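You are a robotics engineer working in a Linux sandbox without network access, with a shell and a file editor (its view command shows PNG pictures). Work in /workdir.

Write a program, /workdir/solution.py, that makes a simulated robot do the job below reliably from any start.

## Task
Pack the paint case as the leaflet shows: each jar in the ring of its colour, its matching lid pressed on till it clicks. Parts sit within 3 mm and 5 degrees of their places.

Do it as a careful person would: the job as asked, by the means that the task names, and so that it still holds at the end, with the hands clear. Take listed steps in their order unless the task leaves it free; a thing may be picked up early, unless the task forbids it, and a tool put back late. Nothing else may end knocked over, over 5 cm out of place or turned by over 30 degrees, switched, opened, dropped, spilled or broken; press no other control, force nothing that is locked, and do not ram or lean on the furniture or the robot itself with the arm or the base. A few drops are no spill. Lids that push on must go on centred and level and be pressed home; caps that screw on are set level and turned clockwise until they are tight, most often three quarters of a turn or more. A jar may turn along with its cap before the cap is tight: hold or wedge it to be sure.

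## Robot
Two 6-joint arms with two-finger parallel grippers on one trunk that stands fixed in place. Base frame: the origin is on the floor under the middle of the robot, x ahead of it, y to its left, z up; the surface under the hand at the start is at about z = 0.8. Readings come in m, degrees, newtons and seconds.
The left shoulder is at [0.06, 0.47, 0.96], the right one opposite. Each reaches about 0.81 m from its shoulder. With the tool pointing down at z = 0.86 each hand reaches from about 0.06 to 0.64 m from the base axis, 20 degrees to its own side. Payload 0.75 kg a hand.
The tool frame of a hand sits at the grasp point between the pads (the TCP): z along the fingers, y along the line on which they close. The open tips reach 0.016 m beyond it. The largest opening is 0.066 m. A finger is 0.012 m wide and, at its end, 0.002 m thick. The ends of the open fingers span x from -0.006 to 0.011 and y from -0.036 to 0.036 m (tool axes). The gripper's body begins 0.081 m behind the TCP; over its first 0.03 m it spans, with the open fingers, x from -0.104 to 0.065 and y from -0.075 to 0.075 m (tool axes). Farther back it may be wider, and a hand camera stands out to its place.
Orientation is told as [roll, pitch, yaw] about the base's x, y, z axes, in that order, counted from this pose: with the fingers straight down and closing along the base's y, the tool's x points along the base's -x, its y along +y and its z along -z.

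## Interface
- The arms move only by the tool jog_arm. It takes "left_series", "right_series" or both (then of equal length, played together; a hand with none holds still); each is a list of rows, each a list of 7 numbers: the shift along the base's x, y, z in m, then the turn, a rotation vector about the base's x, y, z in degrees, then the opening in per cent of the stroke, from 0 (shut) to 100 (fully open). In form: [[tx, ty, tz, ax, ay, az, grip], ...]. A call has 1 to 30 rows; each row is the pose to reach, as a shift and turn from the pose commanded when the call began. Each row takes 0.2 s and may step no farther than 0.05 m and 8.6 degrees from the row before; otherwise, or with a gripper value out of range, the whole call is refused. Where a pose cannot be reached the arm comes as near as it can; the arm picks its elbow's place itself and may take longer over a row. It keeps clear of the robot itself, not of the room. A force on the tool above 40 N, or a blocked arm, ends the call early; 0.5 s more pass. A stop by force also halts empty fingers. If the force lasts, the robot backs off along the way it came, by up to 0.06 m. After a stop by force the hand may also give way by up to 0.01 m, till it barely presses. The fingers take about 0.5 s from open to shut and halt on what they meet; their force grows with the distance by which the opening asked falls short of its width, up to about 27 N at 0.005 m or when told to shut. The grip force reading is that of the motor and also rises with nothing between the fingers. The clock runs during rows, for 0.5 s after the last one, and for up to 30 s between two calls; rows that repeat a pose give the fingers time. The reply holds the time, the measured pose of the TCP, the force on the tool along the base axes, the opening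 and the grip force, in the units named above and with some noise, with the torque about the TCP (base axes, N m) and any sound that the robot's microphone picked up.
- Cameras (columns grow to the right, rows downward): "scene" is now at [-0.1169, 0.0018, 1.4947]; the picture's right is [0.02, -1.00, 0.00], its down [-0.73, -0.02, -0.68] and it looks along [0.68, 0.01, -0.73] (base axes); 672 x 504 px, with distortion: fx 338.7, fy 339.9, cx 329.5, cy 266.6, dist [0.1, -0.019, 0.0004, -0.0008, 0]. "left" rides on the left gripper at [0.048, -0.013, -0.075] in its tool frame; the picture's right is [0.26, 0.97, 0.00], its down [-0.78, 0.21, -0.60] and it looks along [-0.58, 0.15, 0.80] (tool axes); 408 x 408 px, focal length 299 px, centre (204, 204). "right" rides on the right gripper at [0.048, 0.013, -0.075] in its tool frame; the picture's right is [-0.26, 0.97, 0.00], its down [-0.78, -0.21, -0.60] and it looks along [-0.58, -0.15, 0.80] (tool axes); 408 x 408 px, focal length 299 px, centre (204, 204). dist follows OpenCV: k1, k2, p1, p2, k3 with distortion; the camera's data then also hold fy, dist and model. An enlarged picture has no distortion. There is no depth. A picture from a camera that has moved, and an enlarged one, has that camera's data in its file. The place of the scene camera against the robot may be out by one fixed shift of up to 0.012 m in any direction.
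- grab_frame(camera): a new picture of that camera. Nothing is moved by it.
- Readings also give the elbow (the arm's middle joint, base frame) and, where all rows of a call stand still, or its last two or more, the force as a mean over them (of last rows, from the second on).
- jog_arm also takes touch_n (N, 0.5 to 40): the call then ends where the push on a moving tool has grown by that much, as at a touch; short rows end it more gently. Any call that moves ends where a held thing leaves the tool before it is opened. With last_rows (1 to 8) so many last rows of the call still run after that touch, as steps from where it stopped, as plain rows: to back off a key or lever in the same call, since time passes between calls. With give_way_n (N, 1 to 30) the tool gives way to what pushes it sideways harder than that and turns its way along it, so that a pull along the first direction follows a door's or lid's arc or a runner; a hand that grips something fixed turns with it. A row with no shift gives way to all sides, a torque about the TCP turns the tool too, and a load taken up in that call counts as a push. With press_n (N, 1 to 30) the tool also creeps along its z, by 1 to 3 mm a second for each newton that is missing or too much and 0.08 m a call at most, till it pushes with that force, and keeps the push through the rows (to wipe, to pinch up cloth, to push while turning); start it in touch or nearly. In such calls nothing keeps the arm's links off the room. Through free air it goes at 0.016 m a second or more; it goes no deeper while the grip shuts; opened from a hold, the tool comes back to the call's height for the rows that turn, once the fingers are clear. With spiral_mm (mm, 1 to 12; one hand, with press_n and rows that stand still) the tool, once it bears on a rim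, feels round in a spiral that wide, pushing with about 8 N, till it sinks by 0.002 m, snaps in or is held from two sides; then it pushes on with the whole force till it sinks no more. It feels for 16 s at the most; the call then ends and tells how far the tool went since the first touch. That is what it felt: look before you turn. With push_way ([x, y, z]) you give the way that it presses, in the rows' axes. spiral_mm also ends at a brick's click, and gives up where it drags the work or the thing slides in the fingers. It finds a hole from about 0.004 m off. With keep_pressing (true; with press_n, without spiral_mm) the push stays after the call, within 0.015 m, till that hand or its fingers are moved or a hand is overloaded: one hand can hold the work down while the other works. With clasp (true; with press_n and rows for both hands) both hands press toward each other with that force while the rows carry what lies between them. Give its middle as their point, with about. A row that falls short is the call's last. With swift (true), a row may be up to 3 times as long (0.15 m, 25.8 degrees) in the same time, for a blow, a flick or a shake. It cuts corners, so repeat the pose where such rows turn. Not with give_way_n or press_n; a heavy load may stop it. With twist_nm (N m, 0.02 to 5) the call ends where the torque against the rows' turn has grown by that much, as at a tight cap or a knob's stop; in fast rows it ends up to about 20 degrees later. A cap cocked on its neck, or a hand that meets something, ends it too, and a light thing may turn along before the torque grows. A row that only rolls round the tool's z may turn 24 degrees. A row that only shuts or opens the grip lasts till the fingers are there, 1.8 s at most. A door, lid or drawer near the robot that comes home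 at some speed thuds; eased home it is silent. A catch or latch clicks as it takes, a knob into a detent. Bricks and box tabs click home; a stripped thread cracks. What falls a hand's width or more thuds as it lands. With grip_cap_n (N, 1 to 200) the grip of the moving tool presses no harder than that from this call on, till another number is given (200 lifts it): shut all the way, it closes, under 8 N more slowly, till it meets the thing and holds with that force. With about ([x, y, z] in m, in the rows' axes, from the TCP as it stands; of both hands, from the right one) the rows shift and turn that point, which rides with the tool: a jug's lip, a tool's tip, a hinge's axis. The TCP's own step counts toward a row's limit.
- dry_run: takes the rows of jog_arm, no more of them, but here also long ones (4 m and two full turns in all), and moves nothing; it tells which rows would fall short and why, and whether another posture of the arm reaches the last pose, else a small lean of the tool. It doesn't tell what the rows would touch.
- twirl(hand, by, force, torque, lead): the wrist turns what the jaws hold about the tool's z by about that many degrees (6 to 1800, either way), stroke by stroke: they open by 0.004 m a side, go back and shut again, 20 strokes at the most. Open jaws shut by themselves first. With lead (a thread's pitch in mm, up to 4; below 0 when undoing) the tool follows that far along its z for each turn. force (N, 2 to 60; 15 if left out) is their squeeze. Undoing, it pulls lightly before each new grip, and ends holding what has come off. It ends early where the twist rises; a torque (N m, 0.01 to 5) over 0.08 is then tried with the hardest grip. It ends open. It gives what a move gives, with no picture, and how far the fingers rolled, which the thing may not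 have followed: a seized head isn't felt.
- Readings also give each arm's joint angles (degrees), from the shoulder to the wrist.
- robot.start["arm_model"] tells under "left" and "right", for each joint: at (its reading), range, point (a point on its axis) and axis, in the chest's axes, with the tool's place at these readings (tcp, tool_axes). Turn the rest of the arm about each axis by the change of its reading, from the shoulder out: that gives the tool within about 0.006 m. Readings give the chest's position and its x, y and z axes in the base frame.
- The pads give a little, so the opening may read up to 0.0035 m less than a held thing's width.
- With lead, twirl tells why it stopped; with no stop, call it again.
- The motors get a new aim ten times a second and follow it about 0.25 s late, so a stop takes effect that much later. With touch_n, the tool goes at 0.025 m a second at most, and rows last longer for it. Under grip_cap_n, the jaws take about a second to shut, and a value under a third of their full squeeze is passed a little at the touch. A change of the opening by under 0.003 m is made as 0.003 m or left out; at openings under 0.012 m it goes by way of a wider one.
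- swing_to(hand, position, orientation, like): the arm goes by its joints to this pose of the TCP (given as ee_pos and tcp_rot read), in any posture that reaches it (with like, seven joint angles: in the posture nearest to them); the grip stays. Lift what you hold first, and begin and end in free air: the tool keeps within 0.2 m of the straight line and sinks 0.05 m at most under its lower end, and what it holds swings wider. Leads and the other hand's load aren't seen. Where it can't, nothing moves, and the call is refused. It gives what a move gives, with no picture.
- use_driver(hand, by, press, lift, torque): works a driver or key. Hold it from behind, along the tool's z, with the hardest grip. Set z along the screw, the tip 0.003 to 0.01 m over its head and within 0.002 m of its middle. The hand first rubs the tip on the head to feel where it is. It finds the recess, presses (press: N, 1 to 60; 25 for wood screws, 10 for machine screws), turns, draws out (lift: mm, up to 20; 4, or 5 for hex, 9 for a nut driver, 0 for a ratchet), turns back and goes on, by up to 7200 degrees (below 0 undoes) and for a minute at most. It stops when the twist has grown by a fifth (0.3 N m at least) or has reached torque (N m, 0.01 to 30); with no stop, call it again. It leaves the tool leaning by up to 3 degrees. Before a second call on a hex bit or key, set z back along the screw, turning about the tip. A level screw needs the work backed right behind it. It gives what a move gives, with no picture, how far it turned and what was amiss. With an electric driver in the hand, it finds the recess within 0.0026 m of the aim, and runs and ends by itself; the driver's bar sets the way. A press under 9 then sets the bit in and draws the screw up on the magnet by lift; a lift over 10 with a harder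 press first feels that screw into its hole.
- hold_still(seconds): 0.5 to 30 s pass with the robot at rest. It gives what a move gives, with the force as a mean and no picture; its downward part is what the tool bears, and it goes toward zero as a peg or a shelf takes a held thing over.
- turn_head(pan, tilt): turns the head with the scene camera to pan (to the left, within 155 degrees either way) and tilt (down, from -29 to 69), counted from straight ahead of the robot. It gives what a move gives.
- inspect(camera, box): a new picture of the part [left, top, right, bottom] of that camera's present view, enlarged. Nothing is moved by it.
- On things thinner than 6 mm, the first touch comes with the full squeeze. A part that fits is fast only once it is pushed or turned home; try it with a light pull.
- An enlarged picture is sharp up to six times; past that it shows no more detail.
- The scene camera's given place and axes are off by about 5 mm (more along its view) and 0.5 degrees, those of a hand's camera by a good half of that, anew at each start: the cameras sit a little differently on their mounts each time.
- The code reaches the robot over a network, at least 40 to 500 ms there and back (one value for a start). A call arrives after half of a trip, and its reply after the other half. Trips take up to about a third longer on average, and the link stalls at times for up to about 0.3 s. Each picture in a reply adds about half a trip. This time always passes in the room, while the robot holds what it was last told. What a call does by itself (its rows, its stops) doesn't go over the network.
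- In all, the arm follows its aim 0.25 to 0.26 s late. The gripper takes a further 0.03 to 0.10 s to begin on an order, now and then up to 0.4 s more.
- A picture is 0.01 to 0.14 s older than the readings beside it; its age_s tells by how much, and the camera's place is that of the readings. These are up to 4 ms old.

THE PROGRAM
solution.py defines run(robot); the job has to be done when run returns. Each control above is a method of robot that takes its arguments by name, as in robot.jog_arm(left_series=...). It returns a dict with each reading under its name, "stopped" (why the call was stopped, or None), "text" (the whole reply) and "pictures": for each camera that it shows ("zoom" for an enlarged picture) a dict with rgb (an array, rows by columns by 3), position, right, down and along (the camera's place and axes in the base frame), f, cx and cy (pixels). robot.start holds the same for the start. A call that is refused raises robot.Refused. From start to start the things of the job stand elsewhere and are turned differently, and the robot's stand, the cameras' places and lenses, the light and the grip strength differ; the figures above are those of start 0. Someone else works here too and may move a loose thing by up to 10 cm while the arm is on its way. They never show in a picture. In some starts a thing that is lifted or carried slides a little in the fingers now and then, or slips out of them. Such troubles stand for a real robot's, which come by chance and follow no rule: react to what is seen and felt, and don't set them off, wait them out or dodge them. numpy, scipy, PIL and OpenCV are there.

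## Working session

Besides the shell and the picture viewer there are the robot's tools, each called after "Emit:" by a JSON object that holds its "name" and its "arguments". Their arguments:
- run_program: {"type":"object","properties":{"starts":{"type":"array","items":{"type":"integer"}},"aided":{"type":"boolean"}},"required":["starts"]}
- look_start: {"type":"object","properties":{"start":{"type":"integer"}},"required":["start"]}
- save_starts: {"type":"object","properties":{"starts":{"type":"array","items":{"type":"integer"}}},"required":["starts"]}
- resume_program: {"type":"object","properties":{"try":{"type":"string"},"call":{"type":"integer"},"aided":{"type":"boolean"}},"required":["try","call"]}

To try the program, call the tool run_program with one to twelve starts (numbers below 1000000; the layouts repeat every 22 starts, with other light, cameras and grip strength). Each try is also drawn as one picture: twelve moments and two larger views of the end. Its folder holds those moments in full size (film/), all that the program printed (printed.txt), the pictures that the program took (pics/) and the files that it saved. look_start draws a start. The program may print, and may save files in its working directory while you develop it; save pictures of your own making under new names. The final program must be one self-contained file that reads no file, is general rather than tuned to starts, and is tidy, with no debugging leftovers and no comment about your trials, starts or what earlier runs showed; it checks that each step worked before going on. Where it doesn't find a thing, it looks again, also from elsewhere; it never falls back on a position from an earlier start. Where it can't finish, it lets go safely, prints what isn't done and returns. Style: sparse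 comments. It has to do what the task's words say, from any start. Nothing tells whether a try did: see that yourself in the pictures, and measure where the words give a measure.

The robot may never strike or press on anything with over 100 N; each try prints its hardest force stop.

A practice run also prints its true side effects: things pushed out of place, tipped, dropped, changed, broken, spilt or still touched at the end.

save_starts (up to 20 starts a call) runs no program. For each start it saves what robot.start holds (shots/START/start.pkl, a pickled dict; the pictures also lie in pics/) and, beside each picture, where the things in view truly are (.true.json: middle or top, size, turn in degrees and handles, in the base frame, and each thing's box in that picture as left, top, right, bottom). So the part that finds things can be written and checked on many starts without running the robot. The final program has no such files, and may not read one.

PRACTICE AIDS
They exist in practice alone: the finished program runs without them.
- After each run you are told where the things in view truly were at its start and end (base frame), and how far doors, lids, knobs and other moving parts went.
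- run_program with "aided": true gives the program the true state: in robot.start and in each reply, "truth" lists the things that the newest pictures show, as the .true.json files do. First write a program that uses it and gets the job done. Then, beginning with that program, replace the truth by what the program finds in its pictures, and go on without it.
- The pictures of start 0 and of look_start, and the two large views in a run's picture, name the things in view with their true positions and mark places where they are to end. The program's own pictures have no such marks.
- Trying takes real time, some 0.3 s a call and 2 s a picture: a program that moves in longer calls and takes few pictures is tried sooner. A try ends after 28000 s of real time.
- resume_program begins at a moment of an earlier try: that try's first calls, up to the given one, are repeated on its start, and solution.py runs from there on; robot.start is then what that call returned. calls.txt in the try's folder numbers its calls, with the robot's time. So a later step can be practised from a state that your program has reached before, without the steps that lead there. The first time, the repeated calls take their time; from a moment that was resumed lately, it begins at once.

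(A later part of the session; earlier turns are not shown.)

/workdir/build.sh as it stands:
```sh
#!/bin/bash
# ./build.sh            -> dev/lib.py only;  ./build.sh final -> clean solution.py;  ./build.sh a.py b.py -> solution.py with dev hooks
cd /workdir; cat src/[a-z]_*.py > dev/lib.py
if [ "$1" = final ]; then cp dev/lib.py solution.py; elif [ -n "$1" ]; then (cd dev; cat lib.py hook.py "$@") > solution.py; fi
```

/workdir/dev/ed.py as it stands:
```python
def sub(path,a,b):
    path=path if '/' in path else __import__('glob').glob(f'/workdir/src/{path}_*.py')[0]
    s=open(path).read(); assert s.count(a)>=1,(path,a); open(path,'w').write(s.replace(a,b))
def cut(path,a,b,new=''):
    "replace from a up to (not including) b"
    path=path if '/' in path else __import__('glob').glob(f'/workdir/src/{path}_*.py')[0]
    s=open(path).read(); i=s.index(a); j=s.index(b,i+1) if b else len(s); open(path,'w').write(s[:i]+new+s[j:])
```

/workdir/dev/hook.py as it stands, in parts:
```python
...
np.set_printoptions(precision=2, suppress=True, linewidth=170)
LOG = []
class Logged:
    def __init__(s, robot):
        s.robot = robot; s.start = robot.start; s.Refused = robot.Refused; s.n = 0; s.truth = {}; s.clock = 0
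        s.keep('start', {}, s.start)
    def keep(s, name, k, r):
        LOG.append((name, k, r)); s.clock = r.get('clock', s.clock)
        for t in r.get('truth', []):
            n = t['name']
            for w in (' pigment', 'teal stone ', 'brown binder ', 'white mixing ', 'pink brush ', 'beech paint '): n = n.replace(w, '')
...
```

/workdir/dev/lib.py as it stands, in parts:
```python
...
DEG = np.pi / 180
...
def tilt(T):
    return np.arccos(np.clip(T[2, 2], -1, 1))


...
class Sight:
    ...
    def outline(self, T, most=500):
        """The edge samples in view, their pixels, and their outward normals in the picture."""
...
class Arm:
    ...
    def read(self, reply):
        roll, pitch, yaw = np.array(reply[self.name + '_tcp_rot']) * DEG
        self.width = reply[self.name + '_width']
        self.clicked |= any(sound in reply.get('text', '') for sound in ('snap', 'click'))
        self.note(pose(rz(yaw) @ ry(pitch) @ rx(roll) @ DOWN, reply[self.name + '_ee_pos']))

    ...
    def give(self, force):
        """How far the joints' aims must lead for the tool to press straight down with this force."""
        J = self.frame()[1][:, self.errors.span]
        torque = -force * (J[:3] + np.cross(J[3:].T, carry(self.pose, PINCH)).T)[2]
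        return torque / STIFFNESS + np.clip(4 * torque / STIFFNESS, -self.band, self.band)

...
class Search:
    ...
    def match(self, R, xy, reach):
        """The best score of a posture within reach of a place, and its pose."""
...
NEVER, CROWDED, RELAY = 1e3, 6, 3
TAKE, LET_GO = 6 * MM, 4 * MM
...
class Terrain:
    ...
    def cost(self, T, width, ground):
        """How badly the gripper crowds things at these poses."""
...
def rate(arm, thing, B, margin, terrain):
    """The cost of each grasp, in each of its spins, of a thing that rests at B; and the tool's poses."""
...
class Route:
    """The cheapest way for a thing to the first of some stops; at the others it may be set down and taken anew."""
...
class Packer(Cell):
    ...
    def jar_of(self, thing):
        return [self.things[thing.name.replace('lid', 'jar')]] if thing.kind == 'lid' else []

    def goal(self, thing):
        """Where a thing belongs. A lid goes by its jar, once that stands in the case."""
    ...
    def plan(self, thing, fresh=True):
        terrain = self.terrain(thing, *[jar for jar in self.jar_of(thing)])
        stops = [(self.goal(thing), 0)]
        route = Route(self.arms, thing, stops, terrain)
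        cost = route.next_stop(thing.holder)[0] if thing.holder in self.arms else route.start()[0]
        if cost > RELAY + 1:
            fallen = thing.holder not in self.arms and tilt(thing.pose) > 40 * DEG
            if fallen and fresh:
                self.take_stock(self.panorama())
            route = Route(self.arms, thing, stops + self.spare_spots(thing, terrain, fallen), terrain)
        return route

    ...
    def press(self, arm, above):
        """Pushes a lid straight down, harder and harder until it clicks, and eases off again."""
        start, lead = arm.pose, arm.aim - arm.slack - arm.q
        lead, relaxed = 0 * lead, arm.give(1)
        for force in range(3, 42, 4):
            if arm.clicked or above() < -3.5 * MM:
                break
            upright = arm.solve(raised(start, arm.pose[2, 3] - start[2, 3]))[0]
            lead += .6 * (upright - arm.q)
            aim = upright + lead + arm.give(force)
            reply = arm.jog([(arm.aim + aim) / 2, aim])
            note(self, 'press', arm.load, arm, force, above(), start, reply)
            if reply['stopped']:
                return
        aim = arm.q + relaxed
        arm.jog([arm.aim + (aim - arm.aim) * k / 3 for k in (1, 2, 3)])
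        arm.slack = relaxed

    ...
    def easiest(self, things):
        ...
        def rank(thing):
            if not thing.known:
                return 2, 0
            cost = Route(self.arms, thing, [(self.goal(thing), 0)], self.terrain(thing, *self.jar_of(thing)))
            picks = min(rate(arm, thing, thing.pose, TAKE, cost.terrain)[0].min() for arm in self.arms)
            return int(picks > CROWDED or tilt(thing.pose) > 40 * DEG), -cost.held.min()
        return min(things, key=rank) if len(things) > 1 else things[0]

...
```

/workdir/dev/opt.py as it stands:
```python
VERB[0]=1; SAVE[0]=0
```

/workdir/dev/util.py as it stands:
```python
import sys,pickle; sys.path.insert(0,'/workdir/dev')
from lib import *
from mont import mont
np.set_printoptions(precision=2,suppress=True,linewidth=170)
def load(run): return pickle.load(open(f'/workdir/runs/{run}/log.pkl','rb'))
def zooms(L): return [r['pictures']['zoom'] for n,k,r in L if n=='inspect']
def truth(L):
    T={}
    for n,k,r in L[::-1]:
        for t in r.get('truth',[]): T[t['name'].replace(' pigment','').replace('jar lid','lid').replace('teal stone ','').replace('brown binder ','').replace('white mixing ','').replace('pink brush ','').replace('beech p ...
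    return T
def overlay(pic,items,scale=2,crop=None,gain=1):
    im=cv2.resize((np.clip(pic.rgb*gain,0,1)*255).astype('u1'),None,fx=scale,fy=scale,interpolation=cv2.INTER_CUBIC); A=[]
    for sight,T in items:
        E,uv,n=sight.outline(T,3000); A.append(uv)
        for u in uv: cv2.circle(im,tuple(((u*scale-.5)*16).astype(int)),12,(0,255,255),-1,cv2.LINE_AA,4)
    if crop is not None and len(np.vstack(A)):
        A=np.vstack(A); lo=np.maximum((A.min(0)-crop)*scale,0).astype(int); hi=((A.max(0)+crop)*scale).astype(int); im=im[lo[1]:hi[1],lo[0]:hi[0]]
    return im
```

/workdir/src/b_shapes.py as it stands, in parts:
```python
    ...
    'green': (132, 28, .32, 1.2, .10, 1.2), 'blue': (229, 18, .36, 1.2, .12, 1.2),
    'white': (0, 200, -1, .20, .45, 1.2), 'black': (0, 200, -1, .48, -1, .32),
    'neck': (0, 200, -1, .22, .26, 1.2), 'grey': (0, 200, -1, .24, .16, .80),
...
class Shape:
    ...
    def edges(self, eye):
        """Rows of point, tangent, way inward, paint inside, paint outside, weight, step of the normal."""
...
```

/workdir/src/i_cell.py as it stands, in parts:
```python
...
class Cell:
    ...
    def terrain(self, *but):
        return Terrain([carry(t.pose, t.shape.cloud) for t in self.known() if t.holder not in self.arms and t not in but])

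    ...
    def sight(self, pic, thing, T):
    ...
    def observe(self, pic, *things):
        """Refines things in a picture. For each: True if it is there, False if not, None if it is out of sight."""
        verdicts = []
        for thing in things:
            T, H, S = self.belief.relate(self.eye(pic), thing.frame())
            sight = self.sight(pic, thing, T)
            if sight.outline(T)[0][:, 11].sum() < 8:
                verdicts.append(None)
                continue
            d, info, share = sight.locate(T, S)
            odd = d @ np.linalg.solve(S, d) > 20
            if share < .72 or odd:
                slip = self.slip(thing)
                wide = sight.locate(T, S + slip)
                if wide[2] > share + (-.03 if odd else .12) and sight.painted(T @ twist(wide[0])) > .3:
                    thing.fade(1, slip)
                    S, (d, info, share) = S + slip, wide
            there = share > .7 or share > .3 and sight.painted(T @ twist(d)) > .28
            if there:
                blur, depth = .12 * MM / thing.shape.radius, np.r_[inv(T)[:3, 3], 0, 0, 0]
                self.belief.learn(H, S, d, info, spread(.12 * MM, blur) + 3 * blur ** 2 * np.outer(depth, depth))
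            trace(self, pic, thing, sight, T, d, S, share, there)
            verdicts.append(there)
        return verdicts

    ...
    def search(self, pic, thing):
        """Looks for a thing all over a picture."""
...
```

View /workdir/runs/018_start8/film.png

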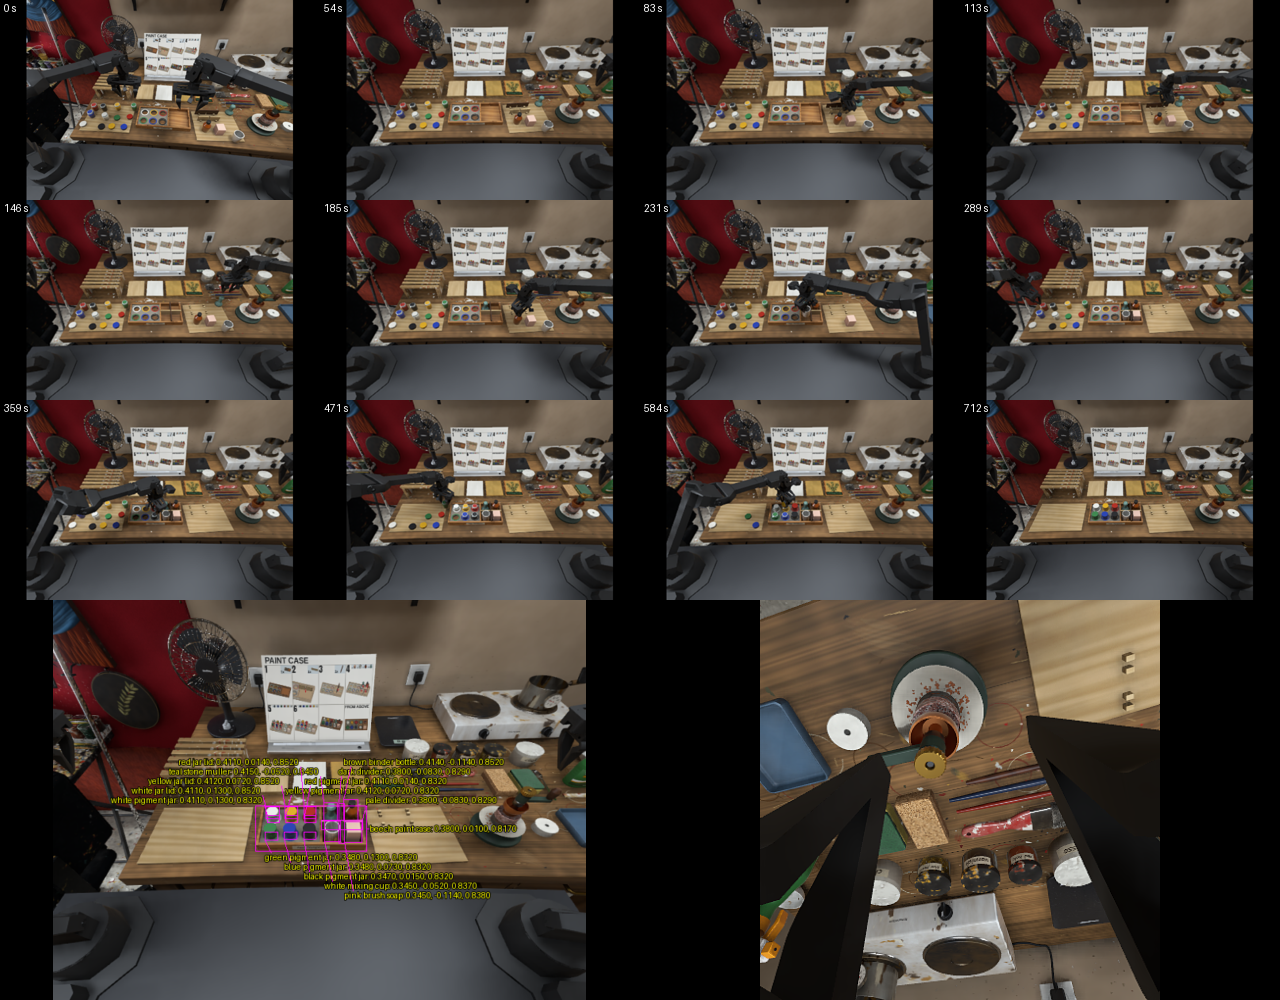

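```bash
cd /workdir && grep -h LOST runs/018_start[89]/printed.txt | cut -c1-200; grep -n -A16 "fetch white lid" runs/018_start8/printed.txt | cut -c1-190 | head -40; grep -c STUCK runs/018_start[89]/printed.txt; grep -h -B1 STUCK runs/018_start[89]/printed.txt | cut -c1-100; ls -la --time-style=full-iso runs/018_start[89]/log.pkl runs/018_start[89]/solution.py; du -sh runs; df -h /workdir
```

```text
   [24] right bottle share 0.34 paint 0.02 d [-0.49  0.63  0.93] [ 0.07 -0.07 -0.04] mah 0.5 LOST [32.05 33.65 35.36  0.44  0.49  0.53  0.21  0.29  0.47]
   [26] right bottle share 0.35 paint 0.00 d [0.06 0.68 0.53] [-0.01  0.   -0.14] mah 1.0 LOST [34.67 35.17 36.15  0.43  0.48  0.5   0.24  0.35  0.51]
   [258] left black lid share 0.00 paint 0.28 d [0. 0. 0.] [0. 0. 0.] mah 0.0 LOST [35.74 36.68 37.03  0.34  0.34  0.35  0.37  0.38  0.4 ]
   [418] left white lid share 0.65 paint 0.28 d [-0.42 -0.28  1.06] [ 0.16  0.59 -0.01] mah 2.0 LOST [35.4  41.24 48.55  0.06  0.09  0.13  0.32  0.4   0.46]
   [421] left white lid share 0.65 paint 0.20 d [-0.   -0.2  -0.05] [-0.06 -0.16 -0.  ] mah 1.3 LOST [34.54 41.71 48.52  0.07  0.1   0.13  0.32  0.37  0.44]
   [311] left black lid share 0.00 paint 0.52 d [0. 0. 0.] [0. 0. 0.] mah 0.0 LOST [42.19 43.2  45.61  0.25  0.26  0.27  0.34  0.36  0.4 ]
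   [319] left white jar share 0.51 paint 0.18 d [-0.02  1.13  0.09] [ 0.51 -0.45 -0.  ] mah 1.1 LOST [ 42.86  92.56 184.06   0.07   0.14   0.32   0.25   0.31   0.42]
   [321] left white jar share 0.58 paint 0.26 d [-0.15  1.07  0.29] [ 0.58 -0.36 -0.  ] mah 1.1 LOST [133.09 168.84 186.02   0.05   0.07   0.11   0.23   0.3    0.4 ]
   [448] scene black lid share 0.00 paint 1.00 d [0. 0. 0.] [0. 0. 0.] mah 0.0 LOST [171.45 248.86 277.91   0.05   0.15   0.19   0.15   0.17   0.2 ]
   [472] left white lid share 0.52 paint 0.24 d [ 0.51  0.37 -0.4 ] [ 0.28 -1.03  0.  ] mah 0.7 LOST [ 45.45 174.98 187.84   0.06   0.07   0.15   0.33   0.37   0.42]
   [474] left white lid share 0.64 paint 0.27 d [ 0.3   0.24 -0.04] [ 0.26 -0.7   0.  ] mah 0.4 LOST [127.7  173.21 183.63   0.05   0.07   0.08   0.3    0.37   0.44]
128:[406] fetch white lid left cost 0.2 lean 0 pinch [0. 0. 8.] tilt 1 stops 1 t=644 clock=602
129-  [413] grasp white lid [-0.14  0.32 -0.3  -0.19  0.12  0.14] lean 0 z 0.8066
130-  [416] deliver white lid cost 0.0 stop 0 w 36.1 
131-   [418] left white lid share 0.65 paint 0.28 d [-0.42 -0.28  1.06] [ 0.16  0.59 -0.01] mah 2.0 LOST [35.4  41.24 48.55  0.06  0.09  0.13  0.32  0.4   0.46]
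132-   [421] left white lid share 0.65 paint 0.20 d [-0.   -0.2  -0.05] [-0.06 -0.16 -0.  ] mah 1.3 LOST [34.54 41.71 48.52  0.07  0.1   0.13  0.32  0.37  0.44]
133-  [423] ready white lid [ 0.04  0.63 12.91  0.07 -0.11  0.  ] lean 2
134-  [424] peck white lid 9 ok [-0.59 -0.    5.12 -0.02 -0.05  0.  ]
135-  [425] press white lid F 3 above 1.6 drift [-0.1   0.28 -3.49  0.37 -0.17 -0.32] read [0.1, 0.1, 5.7] False 
136-  [426] press white lid F 7 above 0.7 drift [ 0.4  -0.22 -4.37  0.24 -0.33 -0.32] read [-2.2, 0.8, 11.9] False 
137-  [427] press white lid F 11 above 0.0 drift [ 1.    0.19 -5.05 -0.24 -0.44 -0.12] read [5.2, -6.6, 18.1] True 
138-  [431] placed white lid [-0.3   0.12 -0.2   1.    0.48  0.  ] true@431 [-0.14 -0.2  -0.5 ] tilt 0
139-[431] fetch blue lid left cost 0.2 lean 0 pinch [0. 0. 8.] tilt 1 stops 1 t=684 clock=638
140-  [438] grasp blue lid [-1.14  1.09 -0.89  0.43  0.31 -0.15] lean 1 z 0.8061
141-  [441] deliver blue lid cost 0.0 stop 0 w 36.6 
142-  [448] ready blue lid [ 0.84 -0.59 11.11 -0.1   0.23  0.  ] lean 2
143-  [449] peck blue lid 9 ok [-0.27 -0.88  4.41  0.02 -0.07  0.  ]
144-  [450] press blue lid F 3 above 1.7 drift [-0.7   1.1  -2.71  0.15  0.13 -0.  ] read [-2.2, 3.1, 3.0] False 
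runs/018_start8/printed.txt:2
runs/018_start9/printed.txt:5
  [198] ready red jar [-0.58 -0.43 15.53 -0.03  0.04  0.  ] lean 8
  [199] peck red jar 16 STUCK [-0.01 -0.43 14.92 -0.04 -0.09  0.  ]
--
  [294] ready yellow jar [ 0.69 -1.36 17.21 -0.02 -0.16  0.  ] lean 0
  [295] peck yellow jar 16 STUCK [-0.82  1.07 14.53  0.33 -0.12  0.  ]
--
  [197] ready yellow jar [-0.2  -0.96 18.18 -0.27  0.38  0.  ] lean 7
  [198] peck yellow jar 16 STUCK [ 0.37  0.73 14.87  0.1   0.07  0.  ]
--
  [224] ready red jar [ 1.88 -0.95 19.29 -0.01 -0.21  0.  ] lean 16
  [225] peck red jar 16 STUCK [ 0.54  0.71 15.08  0.42 -0.18  0.  ]
  [228] ready red jar [-1.49  0.75 17.54 -0.23  0.02  0.  ] lean 15
  [229] peck red jar 16 STUCK [ 0.23  0.8  14.25  0.15 -0.24  0.  ]
--
  [449] ready black lid [ 0.39  0.03 12.5  -0.14 -0.19  0.  ] lean 10
  [450] peck black lid 9 STUCK [-0.49  1.74  7.94  0.44  0.02  0.  ]
--
  [479] ready white lid [-0.99 -0.35  8.86 -0.13  0.19  0.  ] lean 1
  [480] peck white lid 9 STUCK [-0.45  0.31  8.08 -0.    0.04  0.  ]
-rw-r--r-- 1 agent agent 110391848 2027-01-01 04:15:46.740915463 +0000 runs/018_start8/log.pkl
-rw-r--r-- 1 agent agent     90250 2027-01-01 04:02:59.543321328 +0000 runs/018_start8/solution.py
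-rw-r--r-- 1 agent agent 111936887 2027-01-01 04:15:27.204914639 +0000 runs/018_start9/log.pkl
-rw-r--r-- 1 agent agent     90250 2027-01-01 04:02:59.427071605 +0000 runs/018_start9/solution.py
1.1G	runs
Filesystem      Size  Used Avail Use% Mounted on
/dev/vda        252G  2.6G   79G   4% /
```

```bash
cd /workdir/dev && cat td.py && python3 - <<'E'
from ed import *
sub('i',"""            if sight.outline(T)[0][:, 11].sum() < 8:
""","""            edges = sight.outline(T)[0]
            if len(edges) < 22 or edges[:, 11].sum() < 8:
""")
sub('b',"'white': (0, 200, -1, .20, .45, 1.2)","'white': (0, 200, -1, .20, .37, 1.2)")
sub('j',"""        start, lead = arm.pose, arm.aim - arm.slack - arm.q
        lead, relaxed = 0 * lead, arm.give(1)
""","""        start, lead, relaxed = arm.pose, np.zeros(6), arm.give(1)
""")
sub('j',"""        terrain = self.terrain(thing, *[jar for jar in self.jar_of(thing)])
""","""        terrain = self.terrain(thing, *self.jar_of(thing))
""")
sub('j',"""            cost = Route(self.arms, thing, [(self.goal(thing), 0)], self.terrain(thing, *self.jar_of(thing)))
            picks = min(rate(arm, thing, thing.pose, TAKE, cost.terrain)[0].min() for arm in self.arms)
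            return int(picks > CROWDED or tilt(thing.pose) > 40 * DEG), -cost.held.min()
""","""            route = Route(self.arms, thing, [(self.goal(thing), 0)], self.terrain(thing, *self.jar_of(thing)))
            picks = min(rate(arm, thing, thing.pose, TAKE, route.terrain)[0].min() for arm in self.arms)
            return int(picks > CROWDED or tilt(thing.pose) > 40 * DEG), -route.held.min()
""")
s=open('hook.py').read()
s=s.replace("LOG = []\n","""LOG = []
import builtins
TXT = open('log.txt', 'w'); SHORT = []
def print(*a):
    line = ' '.join(map(str, a)); TXT.write(line + '\\n'); TXT.flush()
    if __name__ == 'sol': builtins.print(line)
    elif line[0] not in ' [': builtins.print(line[:110])
""")
open('hook.py','w').write(s)
E
cd .. && ./build.sh && cd dev && ls ../runs | tr '\n' ' ' && (time python3 td.py 110 111 112 113 114 115 > /tmp/td_a.txt 2>&1 & python3 td.py 116 117 118 119 120 > /tmp/td_b.txt 2>&1; wait); cut -c1-200 /tmp/td_a.txt /tmp/td_b.txt
```

```text
import sys,time,lib
from util import *
class Fake:
    def __init__(s,L): s.start=L[0][2]
def ts(cell,thing,found): thing.found=sorted([(round(float(m),2),round(tilt(B)/DEG),tuple((B[:2,3]*1e3).round().astype(int).tolist())) for m,B in found],reverse=True)
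lib.trace=lambda *a:None; lib.trace_search=ts
def test(run,verbose=0):
    L=load(run); TR=truth(L); cell=Cell(Fake(L)); Z=zooms(L)
    for n,k,r in L[:4]:
        for a in cell.arms:
            if n!='grab_frame': a.read(r)
    cell.overview=L[4][2]['pictures']['scene']; cell.head.value=camera_pose(cell.overview); pic=Picture(stitch(Z[:8])); t=time.time(); cell.take_stock(pic)
    off=cell.case.pose[:3,3]-[*TR['case']['centre'][:2],.8]; out=[]
    for n,th in cell.things.items():
        if n=='case': continue
        f=getattr(th,'found',[]); other=[x for x in f if np.hypot(*(np.array(x[2])-f[0][2]))>25][:1]
        if not th.known: out.append(f'MISSING {n} {f[:3]}'); continue
        bad=bool(f[0][0]<(.55 if th.grips else .4) or (other and other[0][0]>f[0][0]-.15)); s=''
        if n in TR:
            e=(carry(th.pose,th.shape.middle)-off-TR[n]['centre'])*1e3; s=f'{e.round()} tilt {tilt(th.pose)/DEG:.0f}/{TR[n]["tilt"]}'
            bad|=np.linalg.norm(e)>14 or abs(tilt(th.pose)/DEG-TR[n]['tilt'])>6
        if bad or verbose: out.append(f'{n} {s} {f[0]} {other}')
    print(run,f'{time.time()-t:.0f}s',(off*1e3).round(),*out,sep='\n   ')
    im=overlay(pic,[(Sight(pic,t.shape,UP),inv(cell.head.value)@t.pose) for t in cell.known()],1,20); cv2.imwrite(f'/tmp/d_{run[-3:]}.jpg',im[...,::-1])
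    return cell,pic
if __name__=='__main__':
    for r in sys.argv[1:]: test(r if '_' in r else '009_start'+r,len(sys.argv)==2)
003_start3 004_start0 005_start8 006_start8 007_start8 008_start8 009_start110 009_start111 009_start112 009_start113 009_start114 009_start115 009_start116 009_start117 009_start118 009_start119 009_start120 010_start118 011_start121 012_start8 013_start8 014_start8 015_start8 016_start8 017_start8 018_start8 018_start9 009_start110
   47s
   [10.  3.  0.]
009_start111
   53s
   [6. 0. 0.]
   rack  (0.71, 1, (678, 418)) [(0.57, 1, (712, 417))]
009_start112
   60s
   [13. -1.  0.]
009_start113
   46s
   [4. 2. 0.]
   rack  (0.74, 0, (724, 419)) [(0.6, 1, (690, 419))]
009_start114
   44s
   [11. -0.  0.]
009_start115
   39s
   [10. -4. -0.]
   rack  (0.76, 1, (684, 412)) [(0.62, 1, (719, 412))]
   bottle [ 0. -0. -1.] tilt 1/0 (0.54, 0, (352, -169)) [(0.27, 22, (378, -179))]
009_start116
   54s
   [10.  3.  0.]
   rack  (0.62, 1, (636, 369)) [(0.58, 1, (673, 370))]
009_start117
   50s
   [ 1. -8.  0.]
   rack  (0.73, 1, (630, 410)) [(0.62, 1, (661, 408))]
   bottle [ 3. -2. -6.] tilt 2/0 (0.51, 1, (354, -186)) []
009_start118
   57s
   [ -1. -14.   0.]
   rack  (0.7, 1, (623, 353)) [(0.62, 1, (660, 353))]
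   bottle [ 2. -1. -2.] tilt 0/0 (0.53, 0, (321, -250)) [(0.28, 21, (344, -264))]
   pale divider [ 3. -3. -4.] tilt 1/0 (0.62, 1, (390, -279)) [(0.53, 1, (511, -263))]
009_start119
   51s
   [14.  5. -0.]
   rack  (0.72, 1, (639, 323)) [(0.67, 1, (673, 322))]
   white jar [ 1.  0. -2.] tilt 0/0 (0.63, 0, (398, 325)) [(0.5, 41, (326, 426))]
009_start120
   45s
   [  3. -10.  -0.]
real	4m54.341s
user	4m46.089s
sys	0m0.863s
```

```bash
cd /workdir && ./build.sh opt.py
```

```text
(no output)
```

Emit:
{"name": "run_program", "arguments": {"starts": [0,1,4,7], "aided": true}}

```text
start 0: the program ran to its end; ended at 1110 s after 641 calls; force stops 0; side effects: none; picture: runs/019_start0/film.png
truly, at the start (base frame, m): beech paint case middle [0.47, -0.001, 0.817], turned -96.0 degrees; white pigment jar middle [0.47, 0.384, 0.831], turned -90.0 degrees; yellow pigment jar middle [0.57, 0.323, 0.831], turned -31.0 degrees; red pigment jar middle [0.54, 0.456, 0.831], turned -90.0 degrees; green pigment jar middle [0.603, 0.256, 0.826], turned 166.0 degrees; blue pigment jar middle [0.481, 0.487, 0.831], turned 134.0 degrees; black pigment jar middle [0.526, 0.388, 0.831], turned 139.0 degrees; pale divider middle [0.5, -0.275, 0.828], turned -90.0 degrees; dark divider middle [0.55, -0.275, 0.828], turned -90.0 degrees; teal stone muller middle [0.522, -0.451, 0.841], turned 79.0 degrees; brown binder bottle middle [0.37, -0.243, 0.851], turned -89.0 degrees; white mixing cup middle [0.454, -0.394, 0.836], turned 92.0 degrees; pink brush soap middle [0.459, -0.274, 0.837], turned 171.0 degrees; white jar lid middle [0.395, 0.502, 0.812], turned 68.0 degrees; yellow jar lid middle [0.392, 0.363, 0.814], turned 127.0 degrees; red jar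 lid middle [0.47, 0.24, 0.814], turned -90.0 degrees
truly, at the end (base frame, m): beech paint case middle [0.47, -0.001, 0.817], turned -96.0 degrees; white pigment jar middle [0.513, 0.116, 0.832], turned -133.0 degrees; yellow pigment jar middle [0.508, 0.058, 0.832], turned -68.0 degrees; red pigment jar middle [0.501, 0.0, 0.832], turned -116.0 degrees; green pigment jar middle [0.45, 0.122, 0.832], turned 62.0 degrees; blue pigment jar middle [0.444, 0.065, 0.832], turned 91.0 degrees; black pigment jar middle [0.438, 0.007, 0.832], turned 118.0 degrees; pale divider middle [0.46, -0.093, 0.829], turned -96.0 degrees; dark divider middle [0.461, -0.093, 0.829], turned 174.0 degrees; teal stone muller middle [0.5, -0.065, 0.845], turned -147.0 degrees; brown binder bottle middle [0.493, -0.128, 0.852], turned -85.0 degrees; white mixing cup middle [0.427, -0.058, 0.837], turned 135.0 degrees; pink brush soap middle [0.421, -0.12, 0.838], turned -96.0 degrees; white jar lid middle [0.513, 0.116, 0.852], turned -59.0 degrees; yellow jar lid middle [0.508, 0.058, 0.852], turned 151.0 degrees; red jar lid middle [0.501, 0.0, 0.852], turned -77.0 degrees
the pale divider is caught on the way down
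the white jar is caught on the way down
the blue lid is out of reach
The case is packed.
END calls 641 t=1293 clock=1110

start 1: the program ran to its end; ended at 1066 s after 822 calls; force stops 0; side effects: none; picture: runs/019_start1/film.png
truly, at the start (base frame, m): beech paint case middle [0.421, 0.057, 0.817], turned -94.0 degrees; white pigment jar middle [0.411, 0.435, 0.831], turned -87.0 degrees; yellow pigment jar middle [0.503, 0.333, 0.831], turned -81.0 degrees; red pigment jar middle [0.506, 0.522, 0.831], turned -4.0 degrees; green pigment jar middle [0.54, 0.268, 0.827], turned 81.0 degrees; blue pigment jar middle [0.407, 0.507, 0.831], turned -87.0 degrees; black pigment jar middle [0.475, 0.418, 0.831], turned 8.0 degrees; pale divider middle [0.45, -0.225, 0.828], turned -90.0 degrees; dark divider middle [0.5, -0.225, 0.828], turned -90.0 degrees; teal stone muller middle [0.509, -0.402, 0.84], turned -107.0 degrees; brown binder bottle middle [0.328, -0.218, 0.851], turned -86.0 degrees; white mixing cup middle [0.351, -0.356, 0.836], turned 56.0 degrees; pink brush soap middle [0.385, -0.243, 0.837], turned 1.0 degrees; white jar lid middle [0.316, 0.504, 0.814], turned 3.0 degrees; yellow jar lid middle [0.345, 0.359, 0.814], turned -87.0 degrees; red jar lid middle [0.418, 0.291, 0.814], turned -87.0 degrees
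truly, at the end (base frame, m): beech paint case middle [0.421, 0.057, 0.817], turned -94.0 degrees; white pigment jar middle [0.461, 0.175, 0.832], turned -112.0 degrees; yellow pigment jar middle [0.457, 0.117, 0.832], turned -115.0 degrees; red pigment jar middle [0.453, 0.059, 0.832], turned -71.0 degrees; green pigment jar middle [0.398, 0.179, 0.832], turned 24.0 degrees; blue pigment jar middle [0.393, 0.121, 0.832], turned -141.0 degrees; black pigment jar middle [0.389, 0.064, 0.832], turned -51.0 degrees; pale divider middle [0.414, -0.037, 0.829], turned -94.0 degrees; dark divider middle [0.414, -0.036, 0.829], turned 176.0 degrees; teal stone muller middle [0.452, -0.007, 0.845], turned 45.0 degrees; brown binder bottle middle [0.447, -0.07, 0.852], turned -79.0 degrees; white mixing cup middle [0.381, -0.003, 0.837], turned 81.0 degrees; pink brush soap middle [0.379, -0.065, 0.838], turned 85.0 degrees; white jar lid middle [0.461, 0.175, 0.852], turned -41.0 degrees; yellow jar lid middle [0.457, 0.117, 0.852], turned -111.0 degrees; red jar lid middle [0.453, 0.059, 0.852], turned -95.0 degrees
the dark divider does not go in
the muller is caught on the way down
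the muller is caught on the way down
the left arm was stopped: stopped in row 10 (left hand): the held thing left the tool; the commanded pose is n
The case is packed.
END calls 822 t=1277 clock=1066

start 4: the program ran to its end; ended at 114 s after 70 calls; force stops 0; side effects: none; picture: runs/019_start4/film.png
truly, at the start (base frame, m): beech paint case middle [0.516, -0.08, 0.817], turned -90.0 degrees; white pigment jar middle [0.535, 0.335, 0.831], turned -92.0 degrees; yellow pigment jar middle [0.603, 0.261, 0.831], turned -92.0 degrees; red pigment jar middle [0.607, 0.405, 0.831], turned -92.0 degrees; green pigment jar middle [0.629, 0.19, 0.831], turned 133.0 degrees; blue pigment jar middle [0.537, 0.407, 0.831], turned -92.0 degrees; black pigment jar middle [0.633, 0.325, 0.831], turned -22.0 degrees; pale divider middle [0.569, -0.356, 0.828], turned -90.0 degrees; dark divider middle [0.619, -0.356, 0.828], turned -90.0 degrees; teal stone muller middle [0.45, -0.405, 0.844], turned 137.0 degrees; brown binder bottle middle [0.489, -0.307, 0.851], turned -90.0 degrees; white mixing cup middle [0.4, -0.52, 0.828], turned -103.0 degrees; pink brush soap middle [0.525, -0.39, 0.837], turned -148.0 degrees; white jar lid middle [0.43, 0.406, 0.813], turned 166.0 degrees; yellow jar lid middle [0.463, 0.265, 0.814], turned -92.0 degrees; red jar lid middle [0.531, 0.191, 0.814], turned -92.0 degrees
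truly, at the end (base frame, m): beech paint case middle [0.516, -0.08, 0.817], turned -90.0 degrees; white pigment jar middle [0.535, 0.335, 0.831], turned -92.0 degrees; yellow pigment jar middle [0.603, 0.261, 0.831], turned -92.0 degrees; red pigment jar middle [0.607, 0.405, 0.831], turned -92.0 degrees; green pigment jar middle [0.629, 0.19, 0.831], turned 133.0 degrees; blue pigment jar middle [0.537, 0.407, 0.831], turned -92.0 degrees; black pigment jar middle [0.633, 0.325, 0.831], turned -22.0 degrees; pale divider middle [0.569, -0.356, 0.828], turned -90.0 degrees; dark divider middle [0.619, -0.356, 0.828], turned -90.0 degrees; teal stone muller middle [0.45, -0.405, 0.844], turned 137.0 degrees; brown binder bottle middle [0.489, -0.307, 0.851], turned -90.0 degrees; white mixing cup middle [0.4, -0.52, 0.828], turned -103.0 degrees; pink brush soap middle [0.525, -0.39, 0.837], turned -148.0 degrees; white jar lid middle [0.43, 0.406, 0.813], turned 166.0 degrees; yellow jar lid middle [0.463, 0.265, 0.814], turned -92.0 degrees; red jar lid middle [0.531, 0.191, 0.814], turned -92.0 degrees
the pale divider is out of reach
the pale divider is out of reach
the pale divider is out of reach
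the pale divider is out of reach
the pale divider is out of reach
the pale divider is out of reach
Not done: pale divider, dark divider, muller, bottle, cup, soap, white jar, yellow jar, red jar, green jar, bl
END calls 70 t=269 clock=72

start 7: the program ran to its end; ended at 857 s after 601 calls; force stops 0; side effects: none; picture: runs/019_start7/film.png
truly, at the start (base frame, m): beech paint case middle [0.409, 0.054, 0.817], turned -82.0 degrees; white pigment jar middle [0.37, 0.434, 0.831], turned -90.0 degrees; yellow pigment jar middle [0.471, 0.354, 0.831], turned 161.0 degrees; red pigment jar middle [0.431, 0.522, 0.831], turned -128.0 degrees; green pigment jar middle [0.513, 0.277, 0.818], turned 94.0 degrees; blue pigment jar middle [0.337, 0.526, 0.831], turned -68.0 degrees; black pigment jar middle [0.466, 0.414, 0.831], turned 8.0 degrees; pale divider middle [0.4, -0.225, 0.828], turned -90.0 degrees; dark divider middle [0.45, -0.225, 0.828], turned -90.0 degrees; teal stone muller middle [0.388, -0.4, 0.841], turned -124.0 degrees; brown binder bottle middle [0.351, -0.176, 0.851], turned -1.0 degrees; white mixing cup middle [0.282, -0.355, 0.836], turned -109.0 degrees; pink brush soap middle [0.288, -0.249, 0.837], turned 142.0 degrees; white jar lid middle [0.267, 0.538, 0.812], turned 76.0 degrees; yellow jar lid middle [0.3, 0.362, 0.814], turned -90.0 degrees; red jar lid middle [0.37, 0.29, 0.814], turned -90.0 degrees
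truly, at the end (base frame, m): beech paint case middle [0.408, 0.054, 0.817], turned -82.0 degrees; white pigment jar middle [0.424, 0.177, 0.832], turned -123.0 degrees; yellow pigment jar middle [0.431, 0.121, 0.832], turned 129.0 degrees; red pigment jar middle [0.439, 0.063, 0.832], turned 177.0 degrees; green pigment jar middle [0.36, 0.169, 0.832], turned 49.0 degrees; blue pigment jar middle [0.367, 0.111, 0.832], turned -131.0 degrees; black pigment jar middle [0.376, 0.054, 0.832], turned -37.0 degrees; pale divider middle [0.421, -0.038, 0.829], turned -82.0 degrees; dark divider middle [0.421, -0.038, 0.829], turned -172.0 degrees; teal stone muller middle [0.452, -0.002, 0.845], turned -24.0 degrees; brown binder bottle middle [0.461, -0.064, 0.852], turned -4.0 degrees; white mixing cup middle [0.384, -0.013, 0.837], turned -71.0 degrees; pink brush soap middle [0.39, -0.074, 0.838], turned -172.0 degrees; white jar lid middle [0.424, 0.177, 0.852], turned 76.0 degrees; yellow jar lid middle [0.431, 0.121, 0.852], turned -114.0 degrees; red jar lid middle [0.439, 0.063, 0.852], turned -151.0 degrees
the cup is not where it was
the green jar is not where it was
The case is packed.
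END calls 601 t=1054 clock=857
```

```bash
cd /workdir; cut -c1-150 runs/019_start4/log.txt | head -12; cat > dev/lg.sh <<'E'
#!/bin/bash
# lg.sh RUN : compact log
grep -v -E "^  \[[0-9]+\] (ready|press |ends|sunk)" /workdir/runs/$1/log.txt | python3 -c "
import sys,re
out=[]
for l in sys.stdin:
    l=l.rstrip(); m=re.match(r'\s*\[(\d+)\] (\w+) (.*)',l)
    if m and m[2]=='fetch':
        k=re.match(r'(.*?) (left|right) cost (\S+) lean (\S+) pinch \[(.*?)\] tilt (\d+) stops (\d+)',m[3]); out.append(f'\n[{m[1]}] {k[1]} {k[2][0]} c{k[3]} l{k[4]} t{k[6]}'+(f' s{k[7]}' if k[7]!='1' else ''))
    elif m and m[2]=='deliver':
        k=re.search(r'cost (\S+) stop (\d+)',m[3]); out.append(f' >c{k[1]}'+(f' RELAY' if k[2]!='0' else ''))
    elif m and m[2]=='peck': out.append('x' if 'STUCK' in l else '.')
    elif m and m[2]=='grasp': out.append(' g')
    elif m and m[2] in('placed','pressed'): out.append(' '+m[2][:3]+' '+re.sub(r'\s+',' ',l[l.find('true@')+8:]) if 'true@' in l else ' '+m[2][:3])
    elif 'LOST' in l: out.append(f' L({m[2][0]}:{m[3].split(\" share\")[0]})')
    elif l.startswith('  search'): out.append(' S:'+l[9:60])
    else: out.append('\n  !! '+l[:150])
print(''.join(out))"
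E
chmod +x dev/lg.sh; dev/lg.sh 019_start0;  dev/lg.sh 019_start1
```

```text
  search yellow jar [(0.4, 0, (619, 257)), (0.4, 0, (616, 256)), (0.22, 14, (622, 249))]
  search yellow lid [(0.24, 1, (476, 260)), (0.22, 92, (471, 257)), (0.19, 27, (474, 259))]
  search yellow jar [(0.41, 0, (616, 256)), (0.4, 0, (619, 257)), (0.36, 1, (622, 259))]
  search yellow lid [(0.24, 1, (476, 260)), (0.22, 92, (471, 258)), (0.22, 92, (470, 257))]
[22] fetch pale divider right cost 1001.6 lean 0 pinch [-25.   0.  28.] tilt 2 stops 1 t=162 clock=72
the pale divider is out of reach
  search yellow jar [(0.39, 0, (618, 257)), (0.39, 0, (615, 256)), (0.39, 0, (611, 255))]
  search yellow lid [(0.24, 1, (475, 260)), (0.22, 92, (470, 258)), (0.21, 92, (469, 258))]
  search yellow jar [(0.39, 0, (618, 257)), (0.39, 0, (615, 256)), (0.39, 0, (611, 255))]
  search yellow lid [(0.24, 1, (475, 260)), (0.22, 92, (470, 258)), (0.21, 92, (469, 258))]
[30] fetch pale divider right cost 1001.6 lean 0 pinch [-25.   0.  28.] tilt 2 stops 1 t=177 clock=72
the pale divider is out of reach
 S:mill [] S:muller [(0.46, 17, (502, -449)), (0.45, 17, (500, - S:cup [(0.38, 0, (440, -406)), (0.31, 85, (450, -554) S:mill [] S:cup [(0.38, 0, (440, -407)), (0.24, 91, (452, -558)
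[22] pale divider r c1.9 l16 t0 g >c0.1.
  !! the pale divider is caught on the way down >c0.1 L(r:pale divider). L(r:pale divider) L(r:pale divider). L(r:pale divider) pla [-0.46 -0.33 -0. ] tilt 0
[69] dark divider r c0.1 l0 t1 g >c0.0... pla [-0.56 0.67 -0. ] tilt 0
[99] muller r c0.3 l16 t17 g >c0.1. pla  [-2.16 -1.56 -0. ] tilt 0
[124] muller r c0.3 l16 t1 g >c0.1. pla  [-1.48 1.53 -0. ] tilt 0
[149] bottle r c0.1 l8 t0 g >c0.0. pla  [ 1.8 2.35 -0.1 ] tilt 0
[174] bottle r c0.1 l8 t0 g >c0.0. pla  [-0.09 1.15 -0.1 ] tilt 0 S:mill [] S:cup [(0.42, 0, (443, -405)), (0.33, 79, (424, -394) S:mill [] S:cup [(0.42, 0, (443, -405)), (0.33, 79, (424, -394) S:cup [(0.38, 20, (628, 48)), (0.31, 29, (624, 48)),  S:cup [(0.09, 18, (695, 50)), (-0.0, 49, (706, 34)),  S:cup [(0.32, 92, (248, -315)), (0.3, 98, (262, -360) S:cup [(0.89, 18, (479, -443)), (0.88, 89, (463, -425 S:cup [(0.08, 57, (355, 520)), (0.01, 18, (372, 512)) S:cup [(0.31, 61, (437, 504)), (0.22, 93, (475, 522)) S:cup [(0.57, 1, (442, -402)), (0.56, 1, (441, -402))
[225] cup r c0.1 l8 t1 g >c0.0. pla  [-0.82 -1.81 0.5 ] tilt 0
[250] soap r c0.0 l0 t2 g >c0.2. pla  [-0.53 -1.29 0.25] tilt 0
[275] red jar l c1.1 l24 t0 g >c0.5. pla  [ 0.66 -0.18 -0. ] tilt 0
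[299] yellow jar l c0.4 l16 t0 g >c0.3x. pla  [-0.65 -0.38 -0. ] tilt 0
[327] black jar l c0.3 l16 t3 g >c0.2. pla  [-0.61 -0.66 -0. ] tilt 0
[350] white jar l c0.2 l8 t1 g >c0.2.
  !! the white jar is caught on the way down >c0.2. pla  [ 0.04 -0.37 -0. ] tilt 0
[383] blue jar l c0.1 l8 t1 g >c0.0x. pla  [ 0.07 -0.65 -0. ] tilt 0 S:mill [] S:mill []
[419] green jar l c7.2 l70 t56 s181 g >c5.9 RELAY
[437] green jar l c2.7 l40 t90 g >c0.7. pla  [-0.24 -0.75 -0. ] tilt 0
[462] red lid l c1.8 l24 t1 g >c0.6xx. pla  [-0.88 -0.68 -0.5 ] tilt 0
[498] yellow lid l c1.0 l16 t1 g >c0.3. pla  [ 0.07 0.16 -0.5 ] tilt 0
[524] black lid l c0.9 l16 t0 g >c0.2x. pla
[554] white lid l c0.9 l16 t17 g >c0.1 L(s:white lid) L(l:white jar) L(s:white lid). pla  [-1.14 -1.66 -0.5 ] tilt 0
[579] green lid l c0.2 l0 t2 g >c0.0. pla
[605] blue lid l c1000.8 l8 t10 s26
  !! the blue lid is out of reach S:mill [] S:mill []
[615] blue lid l c0.3 l8 t0 g >c0.0. pla
  !! The case is packed.
  !! END calls 641 t=1293 clock=1110
 S:mill [(0.49, 1, (425, -487)), (0.48, 1, (424, -486)
[22] pale divider r c0.1 l0 t0 g >c0.0xx. pla [ 1.26 -0.43 -0. ] tilt 0
[60] dark divider r c0.1 l0 t1 g >c0.1....x..x..x..x..x....x..x..x..xx
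  !! the dark divider does not go in >c0.1..x..x..x... pla  [ 0.26 -0.5 -0. ] tilt 0
[252] muller r c0.4 l16 t16 g >c0.2. pla  [-2.23 -0.75 -0. ] tilt 0
[278] muller r c0.7 l16 t1 g >c0.2. pla  [-1.37 1.32 0. ] tilt 0
[304] muller r c0.6 l16 t1 g >c0.2x.
  !! the muller is caught on the way down >c0.2.
  !! the muller is caught on the way down >c0.2. pla  [-0.31 0.39 -0. ] tilt 0
[354] bottle r c0.1 l8 t1 g >c0.0. pla  [ 0.89 -0.2 -0.1 ] tilt 0
[379] cup r c0.1 l8 t0 g L(r:cup) >c0.0x. pla  [ 0.64 -0.72 0.5 ] tilt 0
[409] soap r c0.0 l0 t0 g >c0.0. pla  [-0.3 0.55 0.25] tilt 0
[434] soap r c0.0 l0 t0 g >c0.0. pla  [0.63 1.61 0.25] tilt 0
[459] soap r c0.0 l0 t1 g >c0.0. pla  [-2.29 0.41 0.25] tilt 0
[484] soap r c0.0 l0 t1 g >c0.0. pla  [0.63 1.61 0.25] tilt 0
[509] red jar l c0.1 l8 t0 g >c0.0. pla  [-0.23 -0.22 -0. ] tilt 0
[534] white jar l c0.0 l0 t1 g >c0.0. pla  [ 0.42 0.74 -0. ] tilt 0
[557] green jar l c0.2 l16 t17 g
  !! the left arm was stopped: stopped in row 10 (left hand): the held thing left the tool; the commanded pose is now the measured one S:green jar [(0.63, 17, (530, 277)), (0.61, 17, (528,
[576] green jar l c0.2 l16 t16 g >c0.1. pla  [-0.1 0.55 0. ] tilt 0
[599] blue jar l c0.0 l0 t1 g >c0.0. pla  [ 0.04 0.6 -0. ] tilt 0
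[622] black jar l c0.0 l0 t1 g >c0.0. pla  [-0.82 0.59 -0. ] tilt 0
[645] yellow jar l c0.0 l0 t0 g >c0.0. pla  [-0.37 -0.27 -0. ] tilt 0
[668] red lid l c0.4 l8 t1 g >c0.0. pla  [ 0.52 0.33 -0.5 ] tilt 0
[694] blue lid l c0.2 l0 t0 g >c0.0. pla
[720] white lid l c0.2 l0 t1 g >c0.0. pla  [-0.22 0.01 -0.5 ] tilt 0
[745] green lid l c0.2 l0 t0 g >c0.0. pla
[771] black lid l c0.2 l0 t0 g >c0.0. pla
[796] yellow lid l c0.2 l0 t1 g >c0.0. pla  [ 0.05 0.68 -0.5 ] tilt 0
  !! The case is packed.
  !! END calls 822 t=1277 clock=1066
```

```bash
cd /workdir && dev/lg.sh 019_start7
```

```text
 S:mill [(0.42, 1, (374, -508)), (0.41, 1, (372, -507) S:soap [(0.49, 2, (291, -263)), (0.44, 3, (289, -260)
[22] pale divider r c0.1 l0 t0 g >c0.0x. pla [-0.09 0.07 -0. ] tilt 0
[55] dark divider r c0.1 l0 t1 g >c0.0... pla [-0.23 -0.92 -0. ] tilt 0
[86] dark divider r c0.0 l0 t1 g >c0.0... pla  [-0.09 0.07 0. ] tilt 0
[116] muller r c1.0 l32 t18 g >c0.6. pla  [-0.41 0.78 -0. ] tilt 0
[141] bottle r c0.2 l8 t1 g >c0.1x. pla  [ 0.24 1.06 -0.1 ] tilt 0
[170] cup r c0.1 l8 t0 L(r:cup)
  !! the cup is not where it was S:cup [(0.6, 0, (283, -368)), (0.37, 96, (263, -358))
[184] cup r c0.1 l8 t0 g L(r:cup) >c0.0. pla  [1.01 1.91 0.5 ] tilt 0
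[209] soap r c0.0 l0 t2 g >c0.0. pla  [ 1.24 -0.78 0.25] tilt 0
[234] red jar l c0.1 l8 t1 g >c0.0. pla  [-0.46 0.94 0. ] tilt 0
[258] white jar l c0.0 l0 t0 g >c0.0 L(l:white jar) L(l:white jar). pla  [-0.57 1.1 -0. ] tilt 0
[281] blue jar l c0.0 l0 t0 g >c0.0x. pla  [-0.01 0.32 -0. ] tilt 0
[308] yellow jar l c0.0 l0 t0 g >c0.0x. pla  [-0.16 -0.04 -0. ] tilt 0
[335] black jar l c0.0 l0 t1 g >c0.0. pla  [ 0.54 0.17 -0. ] tilt 0
[367] green jar l c9.1 l112 t87 s244 L(l:green jar)
  !! the green jar is not where it was S:green jar [(0.56, 89, (499, 266)), (0.55, 89, (490,
[389] green jar l c102.3 l80 t87 s244 g >c6.1 RELAY
[409] green jar l c2.8 l40 t90 g >c0.7. pla  [-0.56 0.47 -0. ] tilt 0
[434] red lid l c0.4 l8 t1 L(l:green lid) g >c0.0xx. pla  [ 0.21 -0.41 -0.5 ] tilt 0
[470] white lid l c0.9 l16 t16 g >c0.1. pla  [ 0.64 0.62 -0.5 ] tilt 0
[495] blue lid l c0.2 l0 t1 g >c0.0. pla
[520] green lid l c0.2 l0 t2 g >c0.0. pla
[545] yellow lid l c0.2 l0 t1 g >c0.0x. pla  [-0.46 0.91 -0.5 ] tilt 0
[574] black lid l c1.1 l24 t18 g >c0.3. pla
  !! The case is packed.
  !! END calls 601 t=1054 clock=857
```

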